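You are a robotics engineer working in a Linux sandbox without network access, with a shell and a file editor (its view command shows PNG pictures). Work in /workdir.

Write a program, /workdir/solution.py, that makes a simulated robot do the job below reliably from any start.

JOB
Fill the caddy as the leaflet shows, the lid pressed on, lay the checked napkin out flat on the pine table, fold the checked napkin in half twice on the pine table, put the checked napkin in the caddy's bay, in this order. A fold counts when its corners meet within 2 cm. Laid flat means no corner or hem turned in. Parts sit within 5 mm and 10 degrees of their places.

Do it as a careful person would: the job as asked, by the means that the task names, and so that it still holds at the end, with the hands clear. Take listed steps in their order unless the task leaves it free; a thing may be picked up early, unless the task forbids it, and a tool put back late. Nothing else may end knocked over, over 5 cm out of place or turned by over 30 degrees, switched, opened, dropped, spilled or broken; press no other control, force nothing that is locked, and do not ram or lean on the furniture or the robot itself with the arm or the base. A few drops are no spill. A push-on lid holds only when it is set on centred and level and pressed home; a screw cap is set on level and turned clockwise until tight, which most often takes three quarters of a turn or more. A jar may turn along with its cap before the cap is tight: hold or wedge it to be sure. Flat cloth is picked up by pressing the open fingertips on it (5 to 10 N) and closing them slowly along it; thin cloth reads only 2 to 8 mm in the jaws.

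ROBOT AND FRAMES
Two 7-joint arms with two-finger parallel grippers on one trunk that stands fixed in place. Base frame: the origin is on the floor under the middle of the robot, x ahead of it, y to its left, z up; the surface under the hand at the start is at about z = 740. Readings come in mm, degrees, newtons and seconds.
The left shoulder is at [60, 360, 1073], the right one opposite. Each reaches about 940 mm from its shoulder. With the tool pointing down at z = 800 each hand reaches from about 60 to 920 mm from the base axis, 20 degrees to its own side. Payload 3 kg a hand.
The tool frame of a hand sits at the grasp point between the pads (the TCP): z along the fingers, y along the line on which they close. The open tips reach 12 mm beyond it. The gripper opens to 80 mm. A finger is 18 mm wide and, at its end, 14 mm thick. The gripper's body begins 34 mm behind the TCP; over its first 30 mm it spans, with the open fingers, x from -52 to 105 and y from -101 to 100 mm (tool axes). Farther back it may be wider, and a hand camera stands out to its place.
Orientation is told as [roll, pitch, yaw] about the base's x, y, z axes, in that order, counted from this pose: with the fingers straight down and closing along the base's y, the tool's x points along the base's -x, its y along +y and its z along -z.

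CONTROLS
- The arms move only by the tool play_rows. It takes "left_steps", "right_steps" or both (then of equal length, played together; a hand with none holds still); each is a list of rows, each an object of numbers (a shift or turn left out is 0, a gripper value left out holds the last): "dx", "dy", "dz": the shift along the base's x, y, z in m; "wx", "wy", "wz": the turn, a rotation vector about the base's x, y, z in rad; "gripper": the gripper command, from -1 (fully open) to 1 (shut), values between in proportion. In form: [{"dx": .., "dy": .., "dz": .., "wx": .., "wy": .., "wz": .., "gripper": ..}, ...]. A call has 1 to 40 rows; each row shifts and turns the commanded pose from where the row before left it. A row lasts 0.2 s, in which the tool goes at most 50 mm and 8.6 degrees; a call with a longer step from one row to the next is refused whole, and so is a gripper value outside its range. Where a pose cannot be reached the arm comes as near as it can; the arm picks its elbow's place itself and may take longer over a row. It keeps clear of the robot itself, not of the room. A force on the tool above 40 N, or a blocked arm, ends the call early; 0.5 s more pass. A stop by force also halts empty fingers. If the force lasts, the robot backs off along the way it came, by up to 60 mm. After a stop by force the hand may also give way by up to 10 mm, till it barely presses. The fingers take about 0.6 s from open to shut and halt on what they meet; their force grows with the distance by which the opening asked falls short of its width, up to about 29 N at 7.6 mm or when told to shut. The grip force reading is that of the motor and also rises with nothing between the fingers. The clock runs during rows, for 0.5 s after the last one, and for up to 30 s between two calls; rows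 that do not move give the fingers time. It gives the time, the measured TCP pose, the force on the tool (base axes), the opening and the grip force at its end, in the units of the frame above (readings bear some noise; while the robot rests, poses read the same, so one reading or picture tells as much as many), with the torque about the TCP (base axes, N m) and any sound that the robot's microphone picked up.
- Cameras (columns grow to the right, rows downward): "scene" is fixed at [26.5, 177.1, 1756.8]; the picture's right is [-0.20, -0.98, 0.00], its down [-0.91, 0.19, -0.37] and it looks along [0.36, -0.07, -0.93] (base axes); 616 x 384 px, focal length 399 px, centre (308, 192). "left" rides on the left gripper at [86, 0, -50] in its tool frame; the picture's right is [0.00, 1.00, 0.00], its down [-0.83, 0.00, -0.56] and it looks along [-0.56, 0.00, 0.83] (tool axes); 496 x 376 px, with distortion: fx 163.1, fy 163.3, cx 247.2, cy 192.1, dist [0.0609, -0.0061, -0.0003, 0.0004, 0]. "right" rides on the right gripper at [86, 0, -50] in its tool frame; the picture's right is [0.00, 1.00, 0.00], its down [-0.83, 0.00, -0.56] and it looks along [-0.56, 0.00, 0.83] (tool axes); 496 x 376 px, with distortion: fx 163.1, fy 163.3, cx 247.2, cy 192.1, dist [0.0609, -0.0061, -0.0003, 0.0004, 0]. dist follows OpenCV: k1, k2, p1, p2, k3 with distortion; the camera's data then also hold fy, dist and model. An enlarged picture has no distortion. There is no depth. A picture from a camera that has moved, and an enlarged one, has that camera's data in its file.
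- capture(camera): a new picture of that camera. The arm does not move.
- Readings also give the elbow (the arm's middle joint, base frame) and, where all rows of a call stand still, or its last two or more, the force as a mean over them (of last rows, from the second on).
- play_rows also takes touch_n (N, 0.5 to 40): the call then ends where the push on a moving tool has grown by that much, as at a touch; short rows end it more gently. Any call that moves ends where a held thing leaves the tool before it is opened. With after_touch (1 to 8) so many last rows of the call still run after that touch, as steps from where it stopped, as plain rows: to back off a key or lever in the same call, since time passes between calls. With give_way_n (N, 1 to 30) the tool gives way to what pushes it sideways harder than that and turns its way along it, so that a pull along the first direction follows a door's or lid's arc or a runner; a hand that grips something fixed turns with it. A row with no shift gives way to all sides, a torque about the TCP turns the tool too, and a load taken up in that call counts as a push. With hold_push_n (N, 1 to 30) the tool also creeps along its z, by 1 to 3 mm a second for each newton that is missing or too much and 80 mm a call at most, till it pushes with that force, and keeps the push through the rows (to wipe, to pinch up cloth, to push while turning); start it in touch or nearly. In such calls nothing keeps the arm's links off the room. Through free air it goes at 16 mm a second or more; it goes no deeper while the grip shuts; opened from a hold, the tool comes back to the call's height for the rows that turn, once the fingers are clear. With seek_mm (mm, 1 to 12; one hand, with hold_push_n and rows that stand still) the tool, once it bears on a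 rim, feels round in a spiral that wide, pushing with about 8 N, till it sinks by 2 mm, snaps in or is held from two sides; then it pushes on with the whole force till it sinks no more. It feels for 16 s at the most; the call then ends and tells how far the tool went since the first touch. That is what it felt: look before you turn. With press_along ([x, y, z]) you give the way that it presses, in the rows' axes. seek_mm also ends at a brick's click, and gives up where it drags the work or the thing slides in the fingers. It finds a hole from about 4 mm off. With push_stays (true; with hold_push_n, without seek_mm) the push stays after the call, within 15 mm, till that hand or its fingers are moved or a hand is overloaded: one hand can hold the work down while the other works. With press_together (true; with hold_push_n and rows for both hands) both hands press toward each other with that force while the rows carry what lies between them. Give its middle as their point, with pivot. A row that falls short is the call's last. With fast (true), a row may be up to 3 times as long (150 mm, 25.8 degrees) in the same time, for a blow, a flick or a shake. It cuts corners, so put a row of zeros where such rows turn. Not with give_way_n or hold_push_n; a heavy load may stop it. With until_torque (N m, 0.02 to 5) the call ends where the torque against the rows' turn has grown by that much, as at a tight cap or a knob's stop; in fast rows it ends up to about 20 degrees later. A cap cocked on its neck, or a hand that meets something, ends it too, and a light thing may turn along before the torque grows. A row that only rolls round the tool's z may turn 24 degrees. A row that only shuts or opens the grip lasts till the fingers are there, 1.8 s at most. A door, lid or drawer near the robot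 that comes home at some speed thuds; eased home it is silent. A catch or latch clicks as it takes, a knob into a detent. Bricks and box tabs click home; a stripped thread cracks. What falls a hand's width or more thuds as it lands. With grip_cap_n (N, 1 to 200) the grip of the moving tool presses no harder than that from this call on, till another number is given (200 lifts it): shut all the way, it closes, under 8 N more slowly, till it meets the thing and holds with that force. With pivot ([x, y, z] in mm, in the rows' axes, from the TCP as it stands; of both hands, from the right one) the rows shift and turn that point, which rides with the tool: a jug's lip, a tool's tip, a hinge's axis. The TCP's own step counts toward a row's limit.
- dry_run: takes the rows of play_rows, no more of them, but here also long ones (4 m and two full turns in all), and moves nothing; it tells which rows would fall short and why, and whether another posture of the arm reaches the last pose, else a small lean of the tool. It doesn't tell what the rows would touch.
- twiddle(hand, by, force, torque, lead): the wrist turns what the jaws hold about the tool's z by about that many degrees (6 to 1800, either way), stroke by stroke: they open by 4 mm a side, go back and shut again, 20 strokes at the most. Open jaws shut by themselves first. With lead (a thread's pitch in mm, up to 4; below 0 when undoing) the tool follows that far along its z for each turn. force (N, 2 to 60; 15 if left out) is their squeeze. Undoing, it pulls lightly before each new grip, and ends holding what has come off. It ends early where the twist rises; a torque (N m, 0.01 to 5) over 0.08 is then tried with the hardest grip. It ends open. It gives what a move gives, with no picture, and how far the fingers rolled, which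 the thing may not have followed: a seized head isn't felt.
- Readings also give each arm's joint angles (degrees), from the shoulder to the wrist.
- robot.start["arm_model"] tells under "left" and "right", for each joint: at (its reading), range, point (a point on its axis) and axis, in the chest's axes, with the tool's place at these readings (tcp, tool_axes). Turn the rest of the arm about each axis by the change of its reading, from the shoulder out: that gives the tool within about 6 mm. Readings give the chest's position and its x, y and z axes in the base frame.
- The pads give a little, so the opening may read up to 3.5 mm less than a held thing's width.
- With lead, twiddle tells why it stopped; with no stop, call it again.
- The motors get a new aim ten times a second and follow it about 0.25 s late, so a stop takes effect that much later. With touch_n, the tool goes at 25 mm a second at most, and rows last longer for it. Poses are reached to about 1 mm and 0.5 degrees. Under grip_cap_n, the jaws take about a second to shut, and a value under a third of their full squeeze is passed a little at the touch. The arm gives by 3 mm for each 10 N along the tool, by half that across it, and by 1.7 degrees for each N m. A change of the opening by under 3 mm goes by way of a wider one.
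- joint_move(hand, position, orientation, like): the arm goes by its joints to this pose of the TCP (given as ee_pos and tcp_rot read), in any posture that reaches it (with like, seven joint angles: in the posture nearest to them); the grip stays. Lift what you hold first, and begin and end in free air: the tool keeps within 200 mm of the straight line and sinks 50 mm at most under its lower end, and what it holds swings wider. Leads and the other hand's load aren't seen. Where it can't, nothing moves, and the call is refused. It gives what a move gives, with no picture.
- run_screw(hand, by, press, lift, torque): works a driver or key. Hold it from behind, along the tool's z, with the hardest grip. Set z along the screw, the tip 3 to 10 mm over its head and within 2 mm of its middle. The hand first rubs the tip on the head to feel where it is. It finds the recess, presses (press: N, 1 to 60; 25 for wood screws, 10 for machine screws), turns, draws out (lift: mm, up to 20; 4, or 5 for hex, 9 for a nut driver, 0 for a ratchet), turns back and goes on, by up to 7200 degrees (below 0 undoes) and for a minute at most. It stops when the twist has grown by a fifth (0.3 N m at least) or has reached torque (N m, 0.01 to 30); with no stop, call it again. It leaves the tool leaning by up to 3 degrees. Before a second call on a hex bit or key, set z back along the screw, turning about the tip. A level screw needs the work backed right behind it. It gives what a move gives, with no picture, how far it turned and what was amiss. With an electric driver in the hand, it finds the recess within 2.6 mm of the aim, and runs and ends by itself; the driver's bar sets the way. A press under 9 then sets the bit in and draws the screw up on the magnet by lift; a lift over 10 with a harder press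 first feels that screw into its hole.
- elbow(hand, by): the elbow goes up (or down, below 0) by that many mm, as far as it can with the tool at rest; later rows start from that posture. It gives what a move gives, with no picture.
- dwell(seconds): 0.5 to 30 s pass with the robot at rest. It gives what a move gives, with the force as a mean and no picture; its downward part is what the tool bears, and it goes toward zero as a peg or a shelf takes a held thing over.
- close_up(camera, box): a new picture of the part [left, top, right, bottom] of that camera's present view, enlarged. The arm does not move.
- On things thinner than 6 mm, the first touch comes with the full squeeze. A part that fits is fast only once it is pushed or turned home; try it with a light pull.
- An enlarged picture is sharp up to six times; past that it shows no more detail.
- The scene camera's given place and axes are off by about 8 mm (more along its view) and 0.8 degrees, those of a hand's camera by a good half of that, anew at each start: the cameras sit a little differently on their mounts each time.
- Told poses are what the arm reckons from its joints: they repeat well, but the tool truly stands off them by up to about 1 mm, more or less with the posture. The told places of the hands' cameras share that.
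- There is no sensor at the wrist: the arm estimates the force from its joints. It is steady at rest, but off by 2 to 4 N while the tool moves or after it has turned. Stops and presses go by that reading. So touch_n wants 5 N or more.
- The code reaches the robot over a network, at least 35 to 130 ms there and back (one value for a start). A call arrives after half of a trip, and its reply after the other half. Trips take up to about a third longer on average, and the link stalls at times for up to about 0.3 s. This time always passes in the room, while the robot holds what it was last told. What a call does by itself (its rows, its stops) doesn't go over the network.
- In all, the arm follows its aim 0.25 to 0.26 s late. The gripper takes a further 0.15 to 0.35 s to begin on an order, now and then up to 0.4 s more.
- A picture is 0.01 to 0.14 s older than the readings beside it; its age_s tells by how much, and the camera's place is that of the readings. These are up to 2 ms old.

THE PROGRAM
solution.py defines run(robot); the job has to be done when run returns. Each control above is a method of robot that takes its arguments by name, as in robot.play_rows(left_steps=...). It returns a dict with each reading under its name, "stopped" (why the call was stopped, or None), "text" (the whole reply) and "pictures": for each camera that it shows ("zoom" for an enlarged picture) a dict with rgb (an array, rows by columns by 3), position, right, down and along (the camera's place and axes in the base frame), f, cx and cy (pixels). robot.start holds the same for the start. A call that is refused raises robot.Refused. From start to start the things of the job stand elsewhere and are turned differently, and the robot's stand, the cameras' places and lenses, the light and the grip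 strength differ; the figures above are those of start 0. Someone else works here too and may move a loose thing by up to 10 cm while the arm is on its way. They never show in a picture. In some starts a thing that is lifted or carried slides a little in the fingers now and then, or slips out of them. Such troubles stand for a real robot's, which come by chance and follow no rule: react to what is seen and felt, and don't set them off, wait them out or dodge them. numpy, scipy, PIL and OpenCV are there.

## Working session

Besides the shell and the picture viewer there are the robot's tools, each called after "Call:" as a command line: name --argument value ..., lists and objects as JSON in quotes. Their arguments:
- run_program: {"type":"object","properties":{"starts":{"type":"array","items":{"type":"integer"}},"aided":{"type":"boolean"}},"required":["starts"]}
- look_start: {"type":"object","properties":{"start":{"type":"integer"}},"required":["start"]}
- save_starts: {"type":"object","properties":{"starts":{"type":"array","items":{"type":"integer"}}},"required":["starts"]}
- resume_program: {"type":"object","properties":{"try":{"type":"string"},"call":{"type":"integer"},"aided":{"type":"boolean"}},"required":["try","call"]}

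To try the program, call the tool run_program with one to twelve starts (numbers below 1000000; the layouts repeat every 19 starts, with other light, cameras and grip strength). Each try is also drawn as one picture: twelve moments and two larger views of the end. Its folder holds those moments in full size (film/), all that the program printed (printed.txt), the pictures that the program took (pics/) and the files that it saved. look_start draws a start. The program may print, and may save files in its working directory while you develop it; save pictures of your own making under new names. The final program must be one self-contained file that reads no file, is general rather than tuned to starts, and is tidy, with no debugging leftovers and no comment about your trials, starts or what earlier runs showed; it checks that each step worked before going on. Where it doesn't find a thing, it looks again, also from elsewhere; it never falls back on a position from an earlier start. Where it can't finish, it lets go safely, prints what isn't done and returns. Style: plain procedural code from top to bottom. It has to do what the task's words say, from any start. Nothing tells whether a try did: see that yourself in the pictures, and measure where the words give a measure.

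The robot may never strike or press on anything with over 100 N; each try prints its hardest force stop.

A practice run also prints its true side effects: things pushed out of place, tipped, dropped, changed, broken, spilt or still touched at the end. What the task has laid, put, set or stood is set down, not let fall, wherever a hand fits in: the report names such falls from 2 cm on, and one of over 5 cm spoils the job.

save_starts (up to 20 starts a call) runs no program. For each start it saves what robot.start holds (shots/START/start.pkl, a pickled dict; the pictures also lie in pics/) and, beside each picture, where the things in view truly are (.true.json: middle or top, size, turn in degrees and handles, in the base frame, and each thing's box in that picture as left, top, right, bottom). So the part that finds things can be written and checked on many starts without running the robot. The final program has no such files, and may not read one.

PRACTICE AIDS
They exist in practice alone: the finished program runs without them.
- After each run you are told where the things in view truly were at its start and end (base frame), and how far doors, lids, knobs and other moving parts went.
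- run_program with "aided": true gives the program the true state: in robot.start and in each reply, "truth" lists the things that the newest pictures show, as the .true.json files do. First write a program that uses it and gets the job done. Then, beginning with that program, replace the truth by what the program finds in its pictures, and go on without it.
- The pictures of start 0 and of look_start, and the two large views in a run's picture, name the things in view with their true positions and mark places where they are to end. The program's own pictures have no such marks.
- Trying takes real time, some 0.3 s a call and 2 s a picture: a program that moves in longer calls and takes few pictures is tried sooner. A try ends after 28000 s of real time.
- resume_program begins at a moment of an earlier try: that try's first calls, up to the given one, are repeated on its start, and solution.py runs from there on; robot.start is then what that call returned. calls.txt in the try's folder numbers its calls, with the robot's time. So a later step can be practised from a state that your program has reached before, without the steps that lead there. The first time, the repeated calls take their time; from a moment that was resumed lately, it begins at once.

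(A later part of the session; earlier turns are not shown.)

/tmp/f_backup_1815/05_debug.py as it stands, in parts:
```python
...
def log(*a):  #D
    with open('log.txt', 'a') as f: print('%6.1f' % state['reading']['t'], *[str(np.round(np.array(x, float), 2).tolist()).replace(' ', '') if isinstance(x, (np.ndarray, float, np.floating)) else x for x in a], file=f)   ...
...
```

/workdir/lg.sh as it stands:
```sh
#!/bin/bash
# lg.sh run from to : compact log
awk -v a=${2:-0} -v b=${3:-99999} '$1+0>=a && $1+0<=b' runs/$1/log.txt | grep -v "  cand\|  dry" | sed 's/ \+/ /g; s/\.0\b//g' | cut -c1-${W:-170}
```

Call:
run_program --starts '[95,96,98,99,101,103,105,107,109,110,111,112]' --aided true

```text
start 95: the program ran to its end; ended at 935 s after 691 calls; force stops 41, the hardest at 57 N; side effects: none; picture: runs/062_start95/film.png
truly, at the start (base frame, mm): supper caddy middle [495.0, -41.0, 755.0], turned -90.0 degrees; chili shaker middle [261.0, 58.0, 772.0], turned -145.0 degrees; salt shaker middle [364.0, 163.0, 772.0], turned 178.0 degrees; pepper shaker middle [347.0, 3.0, 784.0], turned -169.0 degrees; butter pot middle [286.0, 191.0, 761.0], turned -9.0 degrees; butter pot lid middle [310.0, -243.0, 753.0], turned 76.0 degrees; checked napkin middle [447.0, 365.0, 754.0], its own corners [[479.0, 393.0, 741.0], [528.0, 325.0, 746.0], [481.0, 238.0, 741.0], [339.0, 461.0, 741.0]], 33% lying open; pine table top [645.0, 250.0, 740.0], turned 90.0 degrees; caddy's bay top [495.0, -5.0, 746.0], turned 90.0 degrees; shaker board middle [320.0, -35.0, 746.0], turned -90.0 degrees; caddy leaflet middle [846.0, 238.0, 873.0], turned -90.0 degrees
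truly, at the end (base frame, mm): supper caddy middle [495.0, -41.0, 755.0], turned -90.0 degrees; chili shaker middle [473.0, -152.0, 778.0], turned -175.0 degrees; salt shaker middle [575.0, -152.0, 778.0], turned 138.0 degrees; pepper shaker middle [524.0, -153.0, 778.0], turned 161.0 degrees; butter pot middle [419.0, -152.0, 767.0], turned -30.0 degrees; butter pot lid middle [419.0, -152.0, 795.0], turned 87.0 degrees; checked napkin middle [435.0, 295.0, 746.0], its own corners [[592.0, 311.0, 741.0], [470.0, 125.0, 741.0], [502.0, 251.0, 743.0], [390.0, 447.0, 757.0]], 47% lying open; pine table top [645.0, 250.0, 740.0], turned 90.0 degrees; caddy's bay top [495.0, -5.0, 746.0], turned 90.0 degrees
Not done: dev limit

start 96: the program ran to its end; ended at 824 s after 557 calls; force stops 16, the hardest at 44 N; side effects: napkin on the floor; picture: runs/062_start96/film.png
truly, at the start (base frame, mm): supper caddy middle [545.0, -141.0, 755.0], turned -90.0 degrees; chili shaker middle [321.0, 58.0, 772.0], turned 103.0 degrees; salt shaker middle [382.0, -105.0, 784.0], turned 91.0 degrees; pepper shaker middle [314.0, -112.0, 772.0], turned -141.0 degrees; butter pot middle [313.0, -287.0, 766.0], turned 72.0 degrees; butter pot lid middle [403.0, -339.0, 753.0], turned -16.0 degrees; checked napkin middle [534.0, 210.0, 755.0], its own corners [[571.0, 241.0, 741.0], [617.0, 161.0, 756.0], [542.0, 89.0, 741.0], [450.0, 322.0, 741.0]], 33% lying open; pine table top [695.0, 150.0, 740.0], turned 90.0 degrees; caddy's bay top [545.0, -105.0, 746.0], turned 90.0 degrees; caddy leaflet middle [917.0, 128.0, 873.0], turned -91.0 degrees; shaker board middle [369.0, -111.0, 746.0], turned -92.0 degrees
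truly, at the end (base frame, mm): supper caddy middle [545.0, -141.0, 755.0], turned -90.0 degrees; chili shaker middle [523.0, -252.0, 778.0], turned 53.0 degrees; salt shaker middle [624.0, -251.0, 778.0], turned 62.0 degrees; pepper shaker middle [573.0, -252.0, 778.0], turned -171.0 degrees; butter pot middle [468.0, -250.0, 767.0], turned -159.0 degrees; butter pot lid middle [468.0, -250.0, 795.0], turned -6.0 degrees; checked napkin middle [356.0, 445.0, 13.0], its own corners [[310.0, 330.0, 12.0], [248.0, 547.0, 1.0], [327.0, 419.0, 1.0], [449.0, 296.0, 12.0]], 39% lying open; pine table top [695.0, 150.0, 740.0], turned 90.0 degrees; caddy's bay top [545.0, -105.0, 746.0], turned 90.0 degrees
Not done: the napkin was not found

start 98: the program ran to its end; ended at 915 s after 605 calls; force stops 6, the hardest at 40 N; side effects: none; picture: runs/062_start98/film.png
truly, at the start (base frame, mm): supper caddy middle [495.0, -141.0, 755.0], turned -90.0 degrees; chili shaker middle [322.0, 65.0, 772.0], turned -96.0 degrees; salt shaker middle [391.0, 62.0, 772.0], turned 69.0 degrees; pepper shaker middle [338.0, -220.0, 784.0], turned -128.0 degrees; butter pot middle [319.0, -25.0, 773.0], turned -136.0 degrees; butter pot lid middle [260.0, -232.0, 760.0], turned 118.0 degrees; checked napkin middle [430.0, 166.0, 754.0], its own corners [[460.0, 203.0, 741.0], [522.0, 127.0, 752.0], [435.0, 25.0, 743.0], [324.0, 224.0, 741.0]], 35% lying open; pine table top [645.0, 150.0, 740.0], turned 90.0 degrees; caddy's bay top [495.0, -105.0, 746.0], turned 90.0 degrees; shaker board middle [320.0, -144.0, 746.0], turned -94.0 degrees
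truly, at the end (base frame, mm): supper caddy middle [495.0, -141.0, 755.0], turned -90.0 degrees; chili shaker middle [472.0, -251.0, 778.0], turned -145.0 degrees; salt shaker middle [575.0, -250.0, 778.0], turned 49.0 degrees; pepper shaker middle [523.0, -251.0, 778.0], turned -148.0 degrees; butter pot middle [420.0, -253.0, 767.0], turned -136.0 degrees; butter pot lid middle [420.0, -253.0, 795.0], turned -158.0 degrees; checked napkin middle [502.0, 335.0, 750.0], its own corners [[564.0, 281.0, 741.0], [396.0, 452.0, 741.0], [490.0, 308.0, 753.0], [577.0, 197.0, 743.0]], 38% lying open; pine table top [645.0, 150.0, 740.0], turned 90.0 degrees; caddy's bay top [495.0, -105.0, 746.0], turned 90.0 degrees
Not done: dev limit

start 99: the program ran to its end; ended at 567 s after 396 calls; force stops 8, the hardest at 40 N; side effects: napkin on the floor; picture: runs/062_start99/film.png
truly, at the start (base frame, mm): supper caddy middle [544.0, -106.0, 755.0], turned -87.0 degrees; chili shaker middle [367.0, 45.0, 784.0], turned -90.0 degrees; salt shaker middle [376.0, -69.0, 784.0], turned 171.0 degrees; pepper shaker middle [312.0, 57.0, 772.0], turned -54.0 degrees; butter pot middle [427.0, 111.0, 761.0], turned -26.0 degrees; butter pot lid middle [351.0, -190.0, 765.0], turned -166.0 degrees; checked napkin middle [549.0, 302.0, 755.0], its own corners [[588.0, 322.0, 741.0], [623.0, 239.0, 742.0], [554.0, 177.0, 742.0], [468.0, 418.0, 741.0]], 36% lying open; pine table top [695.0, 200.0, 740.0], turned 90.0 degrees; caddy's bay top [542.0, -70.0, 746.0], turned 93.0 degrees; shaker board middle [367.0, -87.0, 746.0], turned -90.0 degrees
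truly, at the end (base frame, mm): supper caddy middle [544.0, -106.0, 755.0], turned -87.0 degrees; chili shaker middle [527.0, -218.0, 778.0], turned -120.0 degrees; salt shaker middle [629.0, -213.0, 778.0], turned 140.0 degrees; pepper shaker middle [578.0, -215.0, 778.0], turned -74.0 degrees; butter pot middle [475.0, -220.0, 767.0], turned -17.0 degrees; butter pot lid middle [475.0, -220.0, 795.0], turned -176.0 degrees; checked napkin middle [260.0, 467.0, 8.0], its own corners [[138.0, 423.0, 9.0], [384.0, 377.0, 2.0], [351.0, 514.0, 56.0], [105.0, 558.0, 18.0]], 53% lying open; pine table top [695.0, 200.0, 740.0], turned 90.0 degrees; caddy's bay top [542.0, -70.0, 746.0], turned 93.0 degrees
Not done: the napkin was not found

start 101: the program ran to its end; ended at 509 s after 334 calls; force stops 3, the hardest at 40 N; side effects: none; picture: runs/062_start101/film.png
truly, at the start (base frame, mm): supper caddy middle [548.0, -150.0, 755.0], turned -93.0 degrees; chili shaker middle [305.0, 29.0, 772.0], turned -173.0 degrees; salt shaker middle [362.0, -202.0, 784.0], turned -150.0 degrees; pepper shaker middle [432.0, -343.0, 772.0], turned 155.0 degrees; butter pot middle [365.0, -359.0, 761.0], turned -88.0 degrees; butter pot lid middle [345.0, -131.0, 765.0], turned -79.0 degrees; checked napkin middle [552.0, 226.0, 757.0], its own corners [[584.0, 255.0, 741.0], [640.0, 205.0, 759.0], [558.0, 131.0, 741.0], [460.0, 323.0, 744.0]], 32% lying open; pine table top [695.0, 150.0, 740.0], turned 90.0 degrees; caddy's bay top [549.0, -114.0, 746.0], turned 87.0 degrees; shaker board middle [353.0, -150.0, 746.0], turned -92.0 degrees; caddy leaflet middle [899.0, 111.0, 873.0], turned -108.0 degrees
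truly, at the end (base frame, mm): supper caddy middle [548.0, -150.0, 755.0], turned -93.0 degrees; chili shaker middle [518.0, -259.0, 778.0], turned 137.0 degrees; salt shaker middle [620.0, -265.0, 778.0], turned 170.0 degrees; pepper shaker middle [569.0, -262.0, 778.0], turned 164.0 degrees; butter pot middle [466.0, -256.0, 767.0], turned 42.0 degrees; butter pot lid middle [466.0, -256.0, 795.0], turned -108.0 degrees; checked napkin middle [537.0, -107.0, 749.0], its own corners [[605.0, -26.0, 747.0], [609.0, -33.0, 763.0], [615.0, -26.0, 750.0], [603.0, -23.0, 749.0]], 25% lying open; pine table top [695.0, 150.0, 740.0], turned 90.0 degrees; caddy's bay top [549.0, -114.0, 746.0], turned 87.0 degrees

start 103: the program ran to its end; ended at 912 s after 629 calls; force stops 31, the hardest at 50 N; side effects: none; picture: runs/062_start103/film.png
truly, at the start (base frame, mm): supper caddy middle [545.0, -91.0, 755.0], turned -90.0 degrees; chili shaker middle [323.0, 92.0, 772.0], turned 6.0 degrees; salt shaker middle [316.0, -39.0, 772.0], turned -146.0 degrees; pepper shaker middle [397.0, -79.0, 784.0], turned 127.0 degrees; butter pot middle [403.0, -287.0, 761.0], turned 41.0 degrees; butter pot lid middle [394.0, -216.0, 765.0], turned -94.0 degrees; checked napkin middle [556.0, 272.0, 756.0], its own corners [[591.0, 308.0, 741.0], [641.0, 222.0, 767.0], [581.0, 155.0, 741.0], [453.0, 373.0, 741.0]], 35% lying open; pine table top [695.0, 200.0, 740.0], turned 90.0 degrees; caddy's bay top [545.0, -55.0, 746.0], turned 90.0 degrees; shaker board middle [370.0, -85.0, 746.0], turned -90.0 degrees
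truly, at the end (base frame, mm): supper caddy middle [547.0, -90.0, 755.0], turned -90.0 degrees; chili shaker middle [524.0, -202.0, 778.0], turned -34.0 degrees; salt shaker middle [626.0, -201.0, 778.0], turned -127.0 degrees; pepper shaker middle [574.0, -201.0, 778.0], turned 107.0 degrees; butter pot middle [470.0, -201.0, 767.0], turned 39.0 degrees; butter pot lid middle [470.0, -201.0, 795.0], turned -94.0 degrees; checked napkin middle [488.0, 331.0, 747.0], its own corners [[395.0, 145.0, 742.0], [439.0, 427.0, 743.0], [588.0, 393.0, 742.0], [606.0, 271.0, 741.0]], 58% lying open; pine table top [695.0, 200.0, 740.0], turned 90.0 degrees; caddy's bay top [547.0, -54.0, 746.0], turned 90.0 degrees
Not done: dev limit

start 105: the program ran to its end; ended at 415 s after 275 calls; force stops 0; side effects: none; picture: runs/062_start105/film.png
truly, at the start (base frame, mm): supper caddy middle [543.0, -201.0, 755.0], turned -88.0 degrees; chili shaker middle [422.0, 23.0, 772.0], turned -87.0 degrees; salt shaker middle [366.0, 25.0, 756.0], turned -178.0 degrees; pepper shaker middle [311.0, -310.0, 772.0], turned -152.0 degrees; butter pot middle [369.0, -399.0, 761.0], turned 124.0 degrees; butter pot lid middle [340.0, -207.0, 765.0], turned -13.0 degrees; checked napkin middle [534.0, 144.0, 756.0], its own corners [[560.0, 173.0, 740.0], [602.0, 145.0, 759.0], [515.0, 40.0, 741.0], [441.0, 237.0, 741.0]], 33% lying open; pine table top [695.0, 100.0, 740.0], turned 90.0 degrees; caddy's bay top [542.0, -165.0, 746.0], turned 92.0 degrees; shaker board middle [370.0, -185.0, 746.0], turned -90.0 degrees
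truly, at the end (base frame, mm): supper caddy middle [543.0, -201.0, 755.0], turned -88.0 degrees; chili shaker middle [540.0, -157.0, 778.0], turned -117.0 degrees; salt shaker middle [366.0, 25.0, 756.0], turned -178.0 degrees; pepper shaker middle [311.0, -310.0, 772.0], turned -152.0 degrees; butter pot middle [369.0, -399.0, 761.0], turned 124.0 degrees; butter pot lid middle [340.0, -207.0, 765.0], turned -13.0 degrees; checked napkin middle [534.0, 144.0, 756.0], its own corners [[560.0, 173.0, 740.0], [602.0, 145.0, 759.0], [515.0, 40.0, 741.0], [441.0, 237.0, 741.0]], 33% lying open; pine table top [695.0, 100.0, 740.0], turned 90.0 degrees; caddy's bay top [542.0, -165.0, 746.0], turned 92.0 degrees
Not done: the salt is not in its place in the caddy

start 107: the program ran to its end; ended at 294 s after 221 calls; force stops 0; side effects: none; picture: runs/062_start107/film.png
truly, at the start (base frame, mm): supper caddy middle [595.0, -41.0, 755.0], turned -89.0 degrees; chili shaker middle [451.0, 182.0, 772.0], turned 135.0 degrees; salt shaker middle [417.0, -239.0, 772.0], turned 16.0 degrees; pepper shaker middle [367.0, 113.0, 772.0], turned -115.0 degrees; butter pot middle [399.0, -27.0, 773.0], turned 13.0 degrees; butter pot lid middle [432.0, -105.0, 765.0], turned 83.0 degrees; checked napkin middle [608.0, 323.0, 755.0], its own corners [[644.0, 355.0, 741.0], [705.0, 296.0, 762.0], [588.0, 259.0, 741.0], [535.0, 434.0, 742.0]], 32% lying open; pine table top [745.0, 250.0, 740.0], turned 90.0 degrees; caddy's bay top [595.0, -5.0, 746.0], turned 91.0 degrees; shaker board middle [424.0, -21.0, 746.0], turned -89.0 degrees
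truly, at the end (base frame, mm): supper caddy middle [595.0, -41.0, 755.0], turned -89.0 degrees; chili shaker middle [533.0, 3.0, 778.0], turned 99.0 degrees; salt shaker middle [675.0, -151.0, 778.0], turned 16.0 degrees; pepper shaker middle [443.0, 39.0, 768.0], turned -132.0 degrees; butter pot middle [592.0, 6.0, 767.0], turned -27.0 degrees; butter pot lid middle [432.0, -105.0, 765.0], turned 83.0 degrees; checked napkin middle [608.0, 323.0, 755.0], its own corners [[644.0, 355.0, 741.0], [705.0, 296.0, 762.0], [588.0, 259.0, 741.0], [535.0, 434.0, 742.0]], 32% lying open; pine table top [745.0, 250.0, 740.0], turned 90.0 degrees; caddy's bay top [595.0, -5.0, 746.0], turned 91.0 degrees
Not done: the pepper is not in its place in the caddy

start 109: the program ran to its end; ended at 904 s after 635 calls; force stops 15, the hardest at 40 N; side effects: none; picture: runs/062_start109/film.png
truly, at the start (base frame, mm): supper caddy middle [595.0, -92.0, 755.0], turned -92.0 degrees; chili shaker middle [389.0, -236.0, 784.0], turned 14.0 degrees; salt shaker middle [413.0, 112.0, 772.0], turned 170.0 degrees; pepper shaker middle [367.0, -296.0, 772.0], turned -76.0 degrees; butter pot middle [407.0, -152.0, 773.0], turned -170.0 degrees; butter pot lid middle [469.0, -301.0, 753.0], turned -154.0 degrees; checked napkin middle [542.0, 312.0, 759.0], its own corners [[576.0, 342.0, 741.0], [618.0, 285.0, 780.0], [543.0, 241.0, 741.0], [453.0, 407.0, 741.0]], 22% lying open; pine table top [745.0, 200.0, 740.0], turned 90.0 degrees; caddy's bay top [596.0, -56.0, 746.0], turned 88.0 degrees; shaker board middle [420.0, -85.0, 746.0], turned -90.0 degrees
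truly, at the end (base frame, mm): supper caddy middle [595.0, -91.0, 755.0], turned -92.0 degrees; chili shaker middle [567.0, -201.0, 778.0], turned 14.0 degrees; salt shaker middle [668.0, -205.0, 778.0], turned 130.0 degrees; pepper shaker middle [617.0, -203.0, 778.0], turned -166.0 degrees; butter pot middle [514.0, -199.0, 767.0], turned -150.0 degrees; butter pot lid middle [514.0, -199.0, 795.0], turned -144.0 degrees; checked napkin middle [450.0, 307.0, 749.0], its own corners [[619.0, 299.0, 741.0], [401.0, 453.0, 756.0], [514.0, 217.0, 743.0], [392.0, 246.0, 740.0]], 37% lying open; pine table top [745.0, 200.0, 740.0], turned 90.0 degrees; caddy's bay top [596.0, -56.0, 746.0], turned 88.0 degrees
Not done: dev limit

start 110: the program ran to its end; ended at 962 s after 661 calls; force stops 16, the hardest at 40 N; side effects: none; picture: runs/062_start110/film.png
truly, at the start (base frame, mm): supper caddy middle [595.0, -71.0, 755.0], turned 178.0 degrees; chili shaker middle [335.0, -74.0, 784.0], turned 98.0 degrees; salt shaker middle [389.0, -326.0, 772.0], turned -140.0 degrees; pepper shaker middle [323.0, -349.0, 772.0], turned -43.0 degrees; butter pot middle [373.0, 68.0, 761.0], turned 71.0 degrees; butter pot lid middle [525.0, -266.0, 753.0], turned -44.0 degrees; checked napkin middle [488.0, 237.0, 755.0], its own corners [[529.0, 263.0, 741.0], [577.0, 213.0, 757.0], [498.0, 107.0, 741.0], [393.0, 334.0, 741.0]], 34% lying open; pine table top [695.0, 150.0, 740.0], turned 90.0 degrees; caddy's bay top [631.0, -72.0, 746.0], turned -2.0 degrees; shaker board middle [370.0, -135.0, 746.0], turned -90.0 degrees
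truly, at the end (base frame, mm): supper caddy middle [595.0, -71.0, 755.0], turned 178.0 degrees; chili shaker middle [484.0, -46.0, 778.0], turned 98.0 degrees; salt shaker middle [482.0, -147.0, 778.0], turned -100.0 degrees; pepper shaker middle [484.0, -95.0, 778.0], turned -23.0 degrees; butter pot lid middle [488.0, 7.0, 795.0], turned -63.0 degrees; checked napkin middle [455.0, 316.0, 746.0], its own corners [[557.0, 446.0, 743.0], [453.0, 480.0, 746.0], [539.0, 189.0, 749.0], [494.0, 138.0, 754.0]], 46% lying open; pine table top [695.0, 150.0, 740.0], turned 90.0 degrees; caddy's bay top [631.0, -72.0, 746.0], turned -2.0 degrees
Not done: dev limit

start 111: the program ran to its end; ended at 903 s after 612 calls; force stops 26, the hardest at 40 N; side effects: none; picture: runs/062_start111/film.png
truly, at the start (base frame, mm): supper caddy middle [545.0, -191.0, 755.0], turned -90.0 degrees; chili shaker middle [306.0, -211.0, 772.0], turned 152.0 degrees; salt shaker middle [320.0, 28.0, 772.0], turned -42.0 degrees; pepper shaker middle [382.0, 26.0, 772.0], turned 122.0 degrees; butter pot middle [386.0, -259.0, 773.0], turned 13.0 degrees; butter pot lid middle [372.0, -355.0, 765.0], turned -41.0 degrees; checked napkin middle [554.0, 180.0, 757.0], its own corners [[591.0, 217.0, 741.0], [641.0, 147.0, 762.0], [576.0, 68.0, 741.0], [459.0, 285.0, 741.0]], 32% lying open; pine table top [695.0, 100.0, 740.0], turned 90.0 degrees; caddy's bay top [545.0, -155.0, 746.0], turned 90.0 degrees; caddy leaflet middle [897.0, 65.0, 873.0], turned -86.0 degrees; shaker board middle [362.0, -197.0, 746.0], turned -89.0 degrees
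truly, at the end (base frame, mm): supper caddy middle [545.0, -191.0, 755.0], turned -90.0 degrees; chili shaker middle [523.0, -301.0, 778.0], turned 132.0 degrees; salt shaker middle [625.0, -302.0, 778.0], turned -83.0 degrees; pepper shaker middle [573.0, -302.0, 778.0], turned 82.0 degrees; butter pot middle [470.0, -301.0, 767.0], turned -57.0 degrees; butter pot lid middle [470.0, -301.0, 795.0], turned -31.0 degrees; checked napkin middle [498.0, 292.0, 754.0], its own corners [[611.0, 240.0, 741.0], [557.0, 276.0, 740.0], [579.0, 240.0, 741.0], [483.0, 441.0, 742.0]], 27% lying open; pine table top [695.0, 100.0, 740.0], turned 90.0 degrees; caddy's bay top [545.0, -155.0, 746.0], turned 90.0 degrees
Not done: dev limit

start 112: the program ran to its end; ended at 942 s after 613 calls; force stops 9, the hardest at 40 N; side effects: none; picture: runs/062_start112/film.png
truly, at the start (base frame, mm): supper caddy middle [546.0, -88.0, 755.0], turned -89.0 degrees; chili shaker middle [371.0, 103.0, 772.0], turned 151.0 degrees; salt shaker middle [351.0, 33.0, 784.0], turned 70.0 degrees; pepper shaker middle [321.0, -42.0, 784.0], turned -13.0 degrees; butter pot middle [349.0, -137.0, 773.0], turned 5.0 degrees; butter pot lid middle [324.0, -269.0, 760.0], turned -88.0 degrees; checked napkin middle [482.0, 321.0, 754.0], its own corners [[528.0, 349.0, 741.0], [576.0, 271.0, 743.0], [480.0, 173.0, 741.0], [365.0, 388.0, 741.0]], 38% lying open; pine table top [695.0, 200.0, 740.0], turned 90.0 degrees; caddy's bay top [545.0, -52.0, 746.0], turned 91.0 degrees; shaker board middle [354.0, -89.0, 746.0], turned -88.0 degrees
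truly, at the end (base frame, mm): supper caddy middle [546.0, -88.0, 755.0], turned -89.0 degrees; chili shaker middle [525.0, -199.0, 778.0], turned 111.0 degrees; salt shaker middle [628.0, -198.0, 778.0], turned 39.0 degrees; pepper shaker middle [576.0, -199.0, 778.0], turned -36.0 degrees; butter pot middle [470.0, -201.0, 767.0], turned 20.0 degrees; butter pot lid middle [470.0, -201.0, 795.0], turned -69.0 degrees; checked napkin middle [428.0, 241.0, 746.0], its own corners [[389.0, 458.0, 750.0], [561.0, 208.0, 741.0], [334.0, 178.0, 741.0], [503.0, 238.0, 753.0]], 39% lying open; pine table top [695.0, 200.0, 740.0], turned 90.0 degrees; caddy's bay top [545.0, -52.0, 746.0], turned 91.0 degrees
Not done: dev limit
```

```bash
cd /workdir; cat > ev.py <<'EOF'
import sys,glob,re
# one line of events per run
for d in sorted(glob.glob('runs/'+sys.argv[1]+'*')):
    out=[]
    for l in open(d+'/log.txt'):
        w=l.split()
        if len(w)<2: continue
        if w[1] in('FILLED','FLAT','DONE','GIVEUP'): out.append('%s@%d'%(w[1],float(w[0])))
        elif w[1]=='FOLDED': out.append('F'+w[2])
        elif w[1]=='pairs': out.append('|'+(w[2].split(':')[0] if len(w)>2 else '-'))
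        elif w[1]=='pinch': out.append('p'+'/'.join('%.0f'%float(x) for x in w[2:]))
        elif w[1]=='drag': out.append('drag'+w[2][0].upper())
        elif w[1]=='half': out.append('h%d%s'%(float(w[2]),'' if w[3]=='True' else 'LOST'))
        elif w[1]=='scores': out.append('sc')
        elif w[1]=='not': out.append('?')
        elif w[1]=='TRUE' and w[2]=='look': out.append('<%d>'%(100*float(w[-2])))
    print(d[5:],' '.join(out)); print()
EOF
python3 ev.py 062; python3 ev.py 048
```

```text
062_start101 FILLED@190 <32> <32> |22n p2/2 h129 <80> |54f dragR <75> |53f dragR <69> |51n p2/2 h144 <94> sc <96> sc FLAT@350 p2/2 <50> F1 <50> p4/3 <26> F2 <26> p3 DONE@503

062_start103 FILLED@200 <35> <35> |61n p2/2 h157 <96> sc <98> sc FLAT@270 p0/2 <97> p0/2 <97> p0/2 <97> <97> p2 <28> |32n dragR <27> |32n p4/0 <28> |18n p4/2 h156 <25> |23f dragR <24> |37n p3/2 h157 <51> |80f dragR <49> |113f dragR <48> |107f dragR <47> |72f dragR <45> |73f dragR <40> |8n p4 <33> |48n <33> |43n <33> |44n <33> |44n <33> |43n <33> |43n p4 <22> |14n dragR <24> |10n p8/2 h130 GIVEUP@902

062_start105 GIVEUP@409

062_start107 GIVEUP@290

062_start109 FILLED@171 <22> <22> |22n dragR <24> |24n dragR <24> |20n dragR <26> |23n dragR <26> |20n dragR <27> |19n p3 <34> |32n p3/2 h155 <72> |75f dragR <69> |65f dragR <62> |65f dragR <56> |117f dragR <44> |40o <60> |117f p2 <40> |28n p2/0 <38> |22n p2/0 <38> |18n p2/0 <36> |8n p2/3 h157 <48> |65f dragR <45> |55f dragR <40> |8n p3/2 h158 <43> |72f dragR <41> |16n p2/2 h156 <43> |56f p2 <28> |29n p10/5 h154 <46> |63f dragR <43> |55f dragR GIVEUP@901

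062_start110 FILLED@221 <34> <34> |78n dragR <31> |80n dragR <30> |68n p2/2 h150 <94> sc |111f dragR <79> |50f dragR <56> |46n p2/2 h142 <83> |109f dragR <70> |48f dragR <54> |43n p2/3 h137 <84> |82f dragR <70> |10n p3 <50> |47n p2/2 h157 <59> |73f dragR <56> |51f dragR <53> |50f dragR <48> |60f dragR <47> |51f dragR <38> |9n p2 <21> |7n dragR <22> |16n dragL <22> |7n dragR <22> |9n dragL <22> |9n dragR <22> |12n p3 <22> |7n dragR <26> |11n p3/10 h133 <42> |27n p3/2 h140 GIVEUP@955

062_start111 FILLED@185 <32> <32> |67n p2/2 h142 <91> sc |113f dragR <87> sc |73f dragR <87> sc |100f dragR <83> |110f dragR <81> |96f dragR <79> |114f p2 <45> |7n p2/8 h155 ? ? ? ? ? |55f dragR <57> |44f dragR <51> |22n p2/2 h155 <66> |51f dragR <59> |45n p2/4 h157 <63> |54f p2 <45> |8n p9/2 h157 <52> |68f dragR <48> |51f dragR <45> |8n p2/2 h158 <47> |62f dragR <43> |49f dragR <38> |5n dragR <35> |58f dragR <31> |5n dragR <28> |4n p2 GIVEUP@900

062_start112 FILLED@217 <38> <38> |29n p4/2 h139 <82> |79f dragR <78> |79f dragR <70> |58f dragR <56> |10n dragR <55> |24n dragR <48> |9n p3 <40> |38n p2/2 h156 <51> |74f dragR <48> |49f dragR <46> |12n p3/2 h157 <44> |66f dragR <42> |47f dragR <39> |5n dragR <35> |4n dragR <34> |36f dragR <23> |6n p2 <16> |6n dragR <17> |- p3 <27> |7n dragR <31> |7n p3/2 h133 <47> |13n p2/2 h157 <42> |42f dragR <41> |39f dragR <39> |11n p2/4 h151 GIVEUP@933

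062_start95 FILLED@193 <33> <33> |80n p0/2 <34> |27n dragL <36> |73n p0/2 <36> |34n dragL <38> |78n p0/2 <37> |37n p2 <43> |44f dragR <37> |30n <37> |26n <37> |26n <37> |26n <37> |26n p2 <40> |27n dragR <42> |29n p2/2 h143 <40> |18o ? <40> |31o <42> |41n dragR <43> |16n dragR ? <43> |20n <43> |20n <43> |20n <43> |21n <43> |20n <43> |20n <43> |19n dragL <42> |24n <42> |22n dragL <42> |22n p0/2 <42> |12n p2/3 h153 GIVEUP@927

062_start96 FILLED@205 <33> <33> |81n p2/2 h150 <93> sc |120f dragR <82> |55f dragR <63> |75n p1/2 h151 <93> sc |120f dragR <83> |42n p2/2 h155 <94> sc <95> sc |120f dragR <90> sc |120f dragR <81> |33n p2/2 h151 <89> sc |124f dragR <84> |67f dragR <69> |35n p2 <49> |31n p2/2 h155 <53> |62f dragR <50> |57f dragR <47> |51f dragR <44> |60f dragR <44> |53f dragR <37> |18f p2 ? <38> |59f dragR <34> |23f dragR ? ? ? ? GIVEUP@821

062_start98 FILLED@192 ? <38> <38> |38n dragR <34> |24n dragL <40> |44n p1/2 h142 <96> sc |122f dragR <81> |47n p2/2 h150 <94> sc |122f dragR <82> |82f dragR <66> |49n p2/2 h153 <93> sc <94> sc |124f dragR <88> |123f dragR <78> |76f dragR <65> |29n p2 <55> |38n p2/1 h157 <63> |62f dragR <59> |46f dragR <36> |26n p2/2 h156 <65> |62f dragR <61> |92f dragR <55> |68f dragR <49> |88f dragR <47> |48f <56> |67n p2 <43> |19f dragR <38> |17n p0/2 <38> |17n GIVEUP@910

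062_start99 FILLED@181 <36> <36> |69n p2/2 h145 <85> |50f dragR <62> |50f dragR <64> |49n p2/2 h144 <90> sc |110f dragR <75> |100f dragR <59> |43n p2/2 h152 <89> sc |69f dragR <74> |75f p2 <44> |34n p2/2 h157 <52> |73f dragR <50> |48f dragR <47> |32f dragR ? ? ? ? GIVEUP@562

048_start76 FILLED@216 <33> <33> |79n p2/2 h146 <95> sc <97> sc FLAT@311 p2/2 <49> F1 <49> p2 <36> |19n dragR <36> |33n dragL <37> |35n dragR <36> |35n dragL <37> |38n dragR <36> |49n dragL <38> |48n dragR <37> |47n dragL <37> |49n dragR <37> |47n dragL <36> |44f dragR <38> |60f p0/1 <38> |53f p2/2 h157 <46> |71f p2/2 h148 <95> sc <96> |106f dragR GIVEUP@794

048_start78 FILLED@186 <38> <38> |60n p0/2 <40> |60n p0/2 <40> |65n p2/2 h127 <89> sc |120f p2/2 h152 <89> sc |110f p2/2 h152 <98> sc <97> sc |79n p2/2 h156 <95> sc |90f p2/2 h149 <97> sc <98> sc FLAT@632 p2/2 <50> F1 <51> p2/8 <26> F2 <25> p2 DONE@818

048_start81 FILLED@197 <37> <37> |30n p2/2 h130 <88> sc |109f p2/0 <87> sc |72f p2/2 h145 <97> |118f p0/2 <97> sc <97> sc FLAT@424 p2/2 <50> F1 <50> p3/2 <25> F2 <25> p6 DONE@623

048_start83 FILLED@213 <32> <32> |81n p2/2 h147 <95> sc <96> sc FLAT@313 p0/2 <96> p2/2 <50> F1 <49> p2/2 <28> F2 <28> p2 <27> |3n dragR <27> |23f p2/2 h156 <56> |66f p2/2 h138 <92> sc <93> sc |103f p2/2 h151 <99> sc <100> sc FLAT@794 p2/10 <50> F1 <50> p2/3 <25> F2 <26> p7 DONE@980

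048_start85 FILLED@204 <35> <35> |68n p0/2 <34> |60n p0/2 <33> |25n p1/2 h111LOST <70> |122f p2/0 <69> |75f p2/2 h146 <98> sc <98> sc FLAT@482 p2/2 <51> F1 <51> p10/2 <26> F2 <26> p2 DONE@669

048_start86 FILLED@497 <33> <33> |27n p2/2 h124 <90> sc |119f p2/0 <89> sc |78f p2/2 h149 <97> sc FLAT@666 p2/2 <51> F1 <51> p3/2 <26> F2 <26> p2 DONE@847

048_start87 FILLED@195 <28> <28> |34n p0/2 <27> |26n p2/2 h134 <76> |111f p2/0 <77> |88f p0/1 <75> |101f p2/2 h152 <95> sc <95> sc FLAT@472 p2/2 <49> F1 <50> p3/2 <26> F2 <26> p2 DONE@654

048_start88 FILLED@194 <32> <32> |24n p2/3 h116 <66> |37n p1/2 h122 <69> |86f p2/2 h122 <67> |38n p2 <39> |24f <39> |25f <39> |25f <39> |25f <39> |26f <39> |25f <39> |25f <39> |25f <39> |26f <39> |26f <39> |25f <39> |27f GIVEUP@670

048_start89 FILLED@178 <33> <33> |25n dragL <44> |69n p2/2 h151 <91> sc |121f p2/0 <91> sc |85f p2/2 h147 <90> sc |80n p0/2 <90> sc |75f dragR <90> sc |94f p2/2 h156 <97> sc <98> sc FLAT@549 p2/2 <50> F1 <50> p2/8 <26> F2 <26> p2 DONE@757

048_start91 FILLED@229 <34> <34> |77n dragR <33> |78n dragR <33> |79n dragR <33> |79n dragR <33> |79n dragR <33> |79n dragR <33> |79n dragR <33> |79n dragR <33> |79n dragR <33> |79n dragR <33> |79n dragR <33> |79n dragR <33> |79n dragR <33> |79n dragR <33> |79n dragR <33> |79n dragR GIVEUP@455

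048_start92 GIVEUP@212

048_start94 FILLED@211 <35> <35> |51n p2/2 h145 <86> |114f p2/2 h149 <95> sc <96> sc |115f p0/2 <96> sc |118f p0/2 <95> sc |88f p2/2 h147 <93> sc |76f p2/2 h135 <95> sc <96> sc |76n p2/2 h135 <98> sc <99> sc FLAT@704 p2/2 <51> F1 <52> p3/9 <26> F2 <26> p2 <33> |40n <33> |38n <33> |38n <33> |39n <33> |39n <33> |39n <33> |38n <33> |38n <33> |38n <33> |38n <33> |38n <33> |38n <33> |38n <33> |39n <33> |38n <33> |38n GIVEUP@1086
```

```bash
cd /workdir && W=230 ./lg.sh 062_start103 276 312; echo; W=230 ./lg.sh 062_start95 205 240
```

```text
 277.2 #188 L[382.9,430,804.9][2.2,0,-84.9] F[-0.1,1.2,0.3] g80 j2,5,-11 {'stops so far': '2, the hardest at 40 N'}
 281.3 #189 R[405.2,127.8,820.4][-1.7,0.1,95] F[0.3,-0.4,-1.1] g80 j49,30,5 {'stops so far': '2, the hardest at 40 N'}
 281.3 still left 109 [1,1,2.01]
 281.3 still right 107 [2,3,6]
 281.3 hems left [376.35,439.95] [-0.72,-0.41]
 281.3 hems right [400.73,118.54] [-0.44,2.14]
 284.7 #194 L[380.5,428.7,763.8][2.1,-0.2,-85.3] F[0.6,1.9,0.3] g33.9 j-12,16,7 R[404.7,129.4,764.1][-2.2,-0.1,94.9] F[2.1,1.3,-1.9] g34.5 j50,37,3 {'stops so far': '2, the hardest at 40 N'}
 286.9 #195 L[382.2,429,753.5][1.9,-0.2,-85.4] F[-0.6,1.9,7.9] g33.9 j-14,19,8 R[404.6,130.2,753.8][-1.9,-0.1,95] F[0.4,-2.4,7.8] g34.6 j50,39,3 {'stops so far': '2, the hardest at 40 N'}
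 286.9 press 0.49 0.8
 288.4 #196 L[388.6,429.8,753.6][1.9,0.1,-85.3] F[-0.6,1.8,4.8] g14.4 j-11,19,6 R[410.4,130.9,753.5][-2,-0.1,94.7] F[1.9,0.1,-0.1] g15 j50,39,3 row 5 (left hand): force passed its limit at 40 N (the readings are from after the sto
 288.4 press -1.52 -2.4
 290.3 #197 L[388.9,429.7,753.5][2.2,0.1,-85.3] F[-0.2,1.4,8.2] g15.6 j-12,19,7 {'stops so far': '3, the hardest at 40 N'}
 290.3 press -0.1 -0.1
 291.4 #198 L[391.5,430.4,754.3][2.4,0.1,-85.4] F[-0.3,1.4,3.2] g3.9 j-12,19,7 R[412.5,132,754.1][-2,-0.1,94.7] F[1.3,0.5,-1.5] g2 j50,39,3 row 3 (left hand): force passed its limit at 40 N (the readings are from after the stop) {
 291.4 press -1.54 -2.4
 292.8 #199 R[413.1,132.7,753.6][-2.1,-0.1,94.7] F[0.5,0.1,3.5] g3.6 j50,39,3 {'stops so far': '4, the hardest at 40 N'}
 292.8 press 0.01 -0.5
 294.6 #200 row 4 (left hand): force passed its limit at 40 N (the readings are from after the stop) {'stops so far': '5, the hardest at 40 N', 'stopped in row 4 (left hand)': 'the force on the tool passed its limit at 40 N (the r
 294.6 press -1.53 -2.4
 296.6 #201 row 4 (left hand): force passed its limit at 40 N (the readings are from after the stop) {'stops so far': '6, the hardest at 40 N', 'stopped in row 4 (left hand)': 'the force on the tool passed its limit at 40 N (the r
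 296.6 press -1.53 -2.4
 298 #202 {'stops so far': '6, the hardest at 40 N'}
 298.9 #203 L[391.2,430.5,754.8][2.1,0,-85.3] F[1.7,1.5,2.7] g0 j-11,19,6 R[415.2,134.8,753.8][-2.1,-0.2,94.7] F[2.3,-0.4,-0.6] g2 j50,40,4 row 2 (left hand): force passed its limit at 40 N (the readings are from after the stop) {
 298.9 press -1.54 -2.4
 300.3 #204 {'stops so far': '7, the hardest at 40 N'}
 300.3 press -0.1 -0.4
 301.4 #205 L[393.6,430.7,754.4][2.1,0,-85.3] F[-0.7,2.3,2.1] g0 j-11,19,6 row 2 (left hand): force passed its limit at 40 N (the readings are from after the stop) {'stops so far': '8, the hardest at 40 N', 'stopped in row 2 (left
 301.4 press -1.55 -2.4
 302.8 #206 row 4 (left hand): force passed its limit at 40 N (the readings are from after the stop) {'stops so far': '9, the hardest at 40 N', 'stopped in row 4 (left hand)': 'the force on the tool passed its limit at 40 N (the r
 302.8 press -1.55 -2.4
 304.2 #207 {'stops so far': '9, the hardest at 40 N'}
 304.2 press 0.2 0
 305.2 #208 L[393.8,430.7,754.5][2.1,0,-85.3] F[0.5,-0.6,0.9] g0 j-11,19,6 row 2 (left hand): force passed its limit at 40 N (the readings are from after the stop) {'stops so far': '10, the hardest at 40 N', 'stopped in row 2 (lef
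 305.2 press -1.55 -2.4
 306.4 #209 row 3 (left hand): force passed its limit at 40 N (the readings are from after the stop) {'stops so far': '11, the hardest at 40 N', 'stopped in row 3 (left hand)': 'the force on the tool passed its limit at 40 N (the 
 306.4 press -1.56 -2.4
 307.8 #210 {'stops so far': '11, the hardest at 40 N'}
 307.8 press 0.5 -0.1
 309.5 #211 L[398.5,431.7,754.4][2.2,0,-85.4] F[-0.2,1.4,2.4] g0 j-10,19,5 R[421.9,139,753.8][-2.2,-0.2,94.7] F[1.7,-0.1,3.1] g2 j49,41,4 {'stops so far': '11, the hardest at 40 N'}
 310.5 #212 {'stops so far': '11, the hardest at 40 N'}
 311.5 #213 L[398.5,431.5,769.2][2.3,0,-85.3] F[0.2,1.9,1.5] g0 j-6,15,1 R[422.2,139.3,769.8][-2.1,-0.2,94.7] F[1.9,-1.6,-1.9] g2 j49,38,4 {'stops so far': '11, the hardest at 40 N'}
 311.5 pinch 0 2

 208.2 #155 L[338.6,462.2,804.8][0,0.1,-59] F[1.7,-0.4,2.4] g79.8 j-10,1,-9 R[483.8,239.5,819.3][0,0,115.1] F[-0.8,0.1,-0.1] g79.8 j39,53,20 
 208.2 still right 106 [2.24,3,7.37]
 210.4 #158 L[345.5,451.2,764.5][-0.1,0.2,-59.5] F[1.5,1.6,3.3] g41.7 j-16,13,2 R[475.3,250,764][0.1,0.1,120] F[-0.7,0.2,-0.8] g42 j41,60,19 
 212.7 #159 L[344.7,451.3,753.5][-0.2,0,-59.5] F[0.6,3.1,5.4] g41.7 j-18,17,3 R[475.6,250.6,753.1][-0.2,0,120] F[-0.5,-1,6.3] g41.7 j41,61,19 
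 212.7 press 0.5 0.1
 215.8 #160 L[345.2,451.5,753.8][-0.4,0.3,-59.6] F[0.2,1.3,2.8] g19.8 j-17,16,2 R[475.1,250.3,753.5][-0.2,-0.3,120] F[-0.5,0.3,0] g19.8 j41,61,19 row 5 (left hand): force passed its limit at 40 N (the readings are from after the s
 215.8 press -1.3 -2.4
 217.8 #161 L[345.5,451.9,753.6][-0.5,0.1,-59.6] F[-0.3,2.7,9.7] g21.3 j-18,16,3 {'stops so far': '1, the hardest at 40 N'}
 217.8 press -0.2 -0.4
 218.9 #162 L[345.5,451.7,753.8][-0.3,0.2,-59.7] F[-0.6,1,5.2] g15.9 j-17,16,2 R[476.1,250.5,753.4][-0.2,-0.6,120] F[-1.3,0.4,0.1] g15.9 j41,61,19 row 1 (left hand): force passed its limit at 40 N (the readings are from after the 
 218.9 press -1.3 -2.4
 220.1 #163 row 4 (right hand): the held thing left the tool {'stops so far': '2, the hardest at 40 N', 'stopped in row 4 (right hand)': 'the held thing left the tool; the commanded pose is now the measured one'}
 220.1 press -1.3 -2.4
 222 #164 L[345.8,451.7,753.9][-0.2,0,-59.6] F[1.1,1.1,5.1] g18.6 j-18,16,3 R[477.4,251.4,753.4][-0.6,-0.8,120] F[0.9,-1.6,3.8] g16.8 j41,61,19 {'stops so far': '2, the hardest at 40 N'}
 222 press -0.1 -0.2
 226.7 #165 L[345.6,451.8,753.8][-0.2,0.2,-59.8] F[0.9,0.4,3.5] g0 j-17,16,2 R[477.6,251.1,753.6][-0.3,-0.9,120] F[-1.4,0.3,1.7] g1.8 j41,61,19 {'stops so far': '2, the hardest at 40 N'}
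 227.6 #166 {'stops so far': '2, the hardest at 40 N'}
 229.3 #167 L[345.3,451.4,767.9][-0.2,0.3,-59.8] F[0,1.2,1.6] g0 j-15,12,1 R[476.1,251.7,767.4][-0.2,-0.8,120] F[0,-0.4,0.1] g1.8 j41,60,20 {'stops so far': '2, the hardest at 40 N'}
 229.3 pinch 0 1.8
 230.6 #168 L[345.4,451.3,768.7][-0.2,0.3,-59.8] F[0.9,-0.2,2] g24 j-15,12,0 R[476.2,251.7,767.4][-0.2,-0.8,120] F[0,-0.3,0.9] g24 j41,60,20 {'stops so far': '2, the hardest at 40 N'}
 232.2 #169 L[345,451.7,849.5][-0.2,0.3,-59.8] F[0.4,0.6,1.3] g24 j-7,-11,-12 R[476.4,251.3,849.5][-0.1,-0.8,120] F[-0.5,1.4,-1.8] g24 j39,51,22 {'stops so far': '2, the hardest at 40 N'}
 236.9 #170 R[400.2,-540.3,1050.3][-0.1,-0.2,-9.8] F[-2.3,0.4,0.5] g79.8 j-18,-27,-9 {'stops so far': '2, the hardest at 40 N'}
 239.1 #171 L[469.3,364.4,1040.1][-0.1,14.9,0.4] F[1.2,-1.2,0.4] g80.1 j-7,-13,6 {'stops so far': '2, the hardest at 40 N'}
 239.1 TRUE look [[479,393,741],[528,325,746],[489,245,756],[325,455,741]] 0.34 787
 239.1 corners 325,456>-55:93/10 487,466>-86:74/01 492,244>119:57/10 550,351>180:50/11 552,383>166:35/01
 239.1 pairs 27n:325,456-481,247 10n:326,432-492,244 5n:329,451-486,244 2n:487,466-326,349
 239.1 drag left [333.45,444.92] [351.03,508.34] False
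```

```bash
cd /workdir && grep -l "hold_push" x*.py runs/0[2-4]*/solution.py 2>/dev/null | head -0; for f in runs/0[2-4]*/solution.py; do n=$(grep -c "hold_push_n" $f); echo -n "${f:5:3}:$n "; done | tr ' ' '\n' | uniq | tr '\n' ' '; echo; grep -n "hold_push" x*.py | cut -c1-220; python3 - <<'EOF'
import glob,re,numpy as np
# where do 40 N stops happen (hand, r, joints)
import collections
rows=[]
for d in sorted(glob.glob('runs/062*')+glob.glob('runs/048*')):
    last={}
    for l in open(d+'/log.txt'):
        for m in re.finditer(r'([LR])\[([^\]]*)\]\[([^\]]*)\] F\[([^\]]*)\] g([\d.]+) j([-\d,]+)',l):
            last[m.group(1)]=(eval(m.group(2)),eval(m.group(3)),float(m.group(5)),eval(m.group(6)))
        if ' press ' in l or 'passed its limit' in l:
            for h in 'LR':
                if h in last and last[h][0][2]<765:
                    p=last[h][0]; r=np.hypot(p[0]-60,p[1]-(360 if h=='L' else -360))
                    if ' press ' in l: rows.append((h,r,0,last[h][3]))
                    elif ('(left' if h=='L' else '(right') in l: rows.append((h,r,1,last[h][3]))
for h in 'LR':
    for lo in range(280,820,30):
        s=[x for x in rows if x[0]==h and lo<=x[1]<lo+30]
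        if s: print(h,lo,'presses',sum(1-x[2] for x in s),'stops',sum(x[2] for x in s))
print('by j3, r<360')
for lo in range(-60,60,10):
    s=[x for x in rows if x[0]=='L' and x[1]<360 and lo<=x[3][2]<lo+10]
    if s: print(lo,'presses',sum(1-x[2] for x in s),'stops',sum(x[2] for x in s))
EOF
```

```text
020:2 021:2 022:2 023:2 024:2 025:2 026:2 027:2 028:2 029:2 030:2 031:2 032:2 033:2 034:2 035:2 036:2 037:2 038:2 039:2 040:2 041:2 042:2 043:2 044:2 045:2 046:2 047:2 048:2 049:2 
L 280 presses 56 stops 34
L 310 presses 176 stops 75
L 340 presses 170 stops 49
L 370 presses 95 stops 4
L 400 presses 29 stops 0
L 430 presses 23 stops 0
L 460 presses 58 stops 0
L 490 presses 27 stops 0
L 520 presses 22 stops 0
L 550 presses 18 stops 0
L 580 presses 18 stops 0
L 610 presses 23 stops 0
L 640 presses 12 stops 0
L 670 presses 8 stops 0
L 700 presses 3 stops 0
R 460 presses 1 stops 0
R 490 presses 3 stops 0
R 520 presses 21 stops 0
R 550 presses 38 stops 8
R 580 presses 74 stops 5
R 610 presses 64 stops 8
R 640 presses 37 stops 5
R 670 presses 29 stops 3
R 700 presses 25 stops 1
R 730 presses 30 stops 5
R 760 presses 58 stops 5
R 790 presses 7 stops 0
by j3, r<360
-50 presses 11 stops 8
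-40 presses 9 stops 10
-30 presses 6 stops 11
-20 presses 33 stops 7
-10 presses 55 stops 35
0 presses 169 stops 74
10 presses 39 stops 11
20 presses 8 stops 1
30 presses 4 stops 8
```

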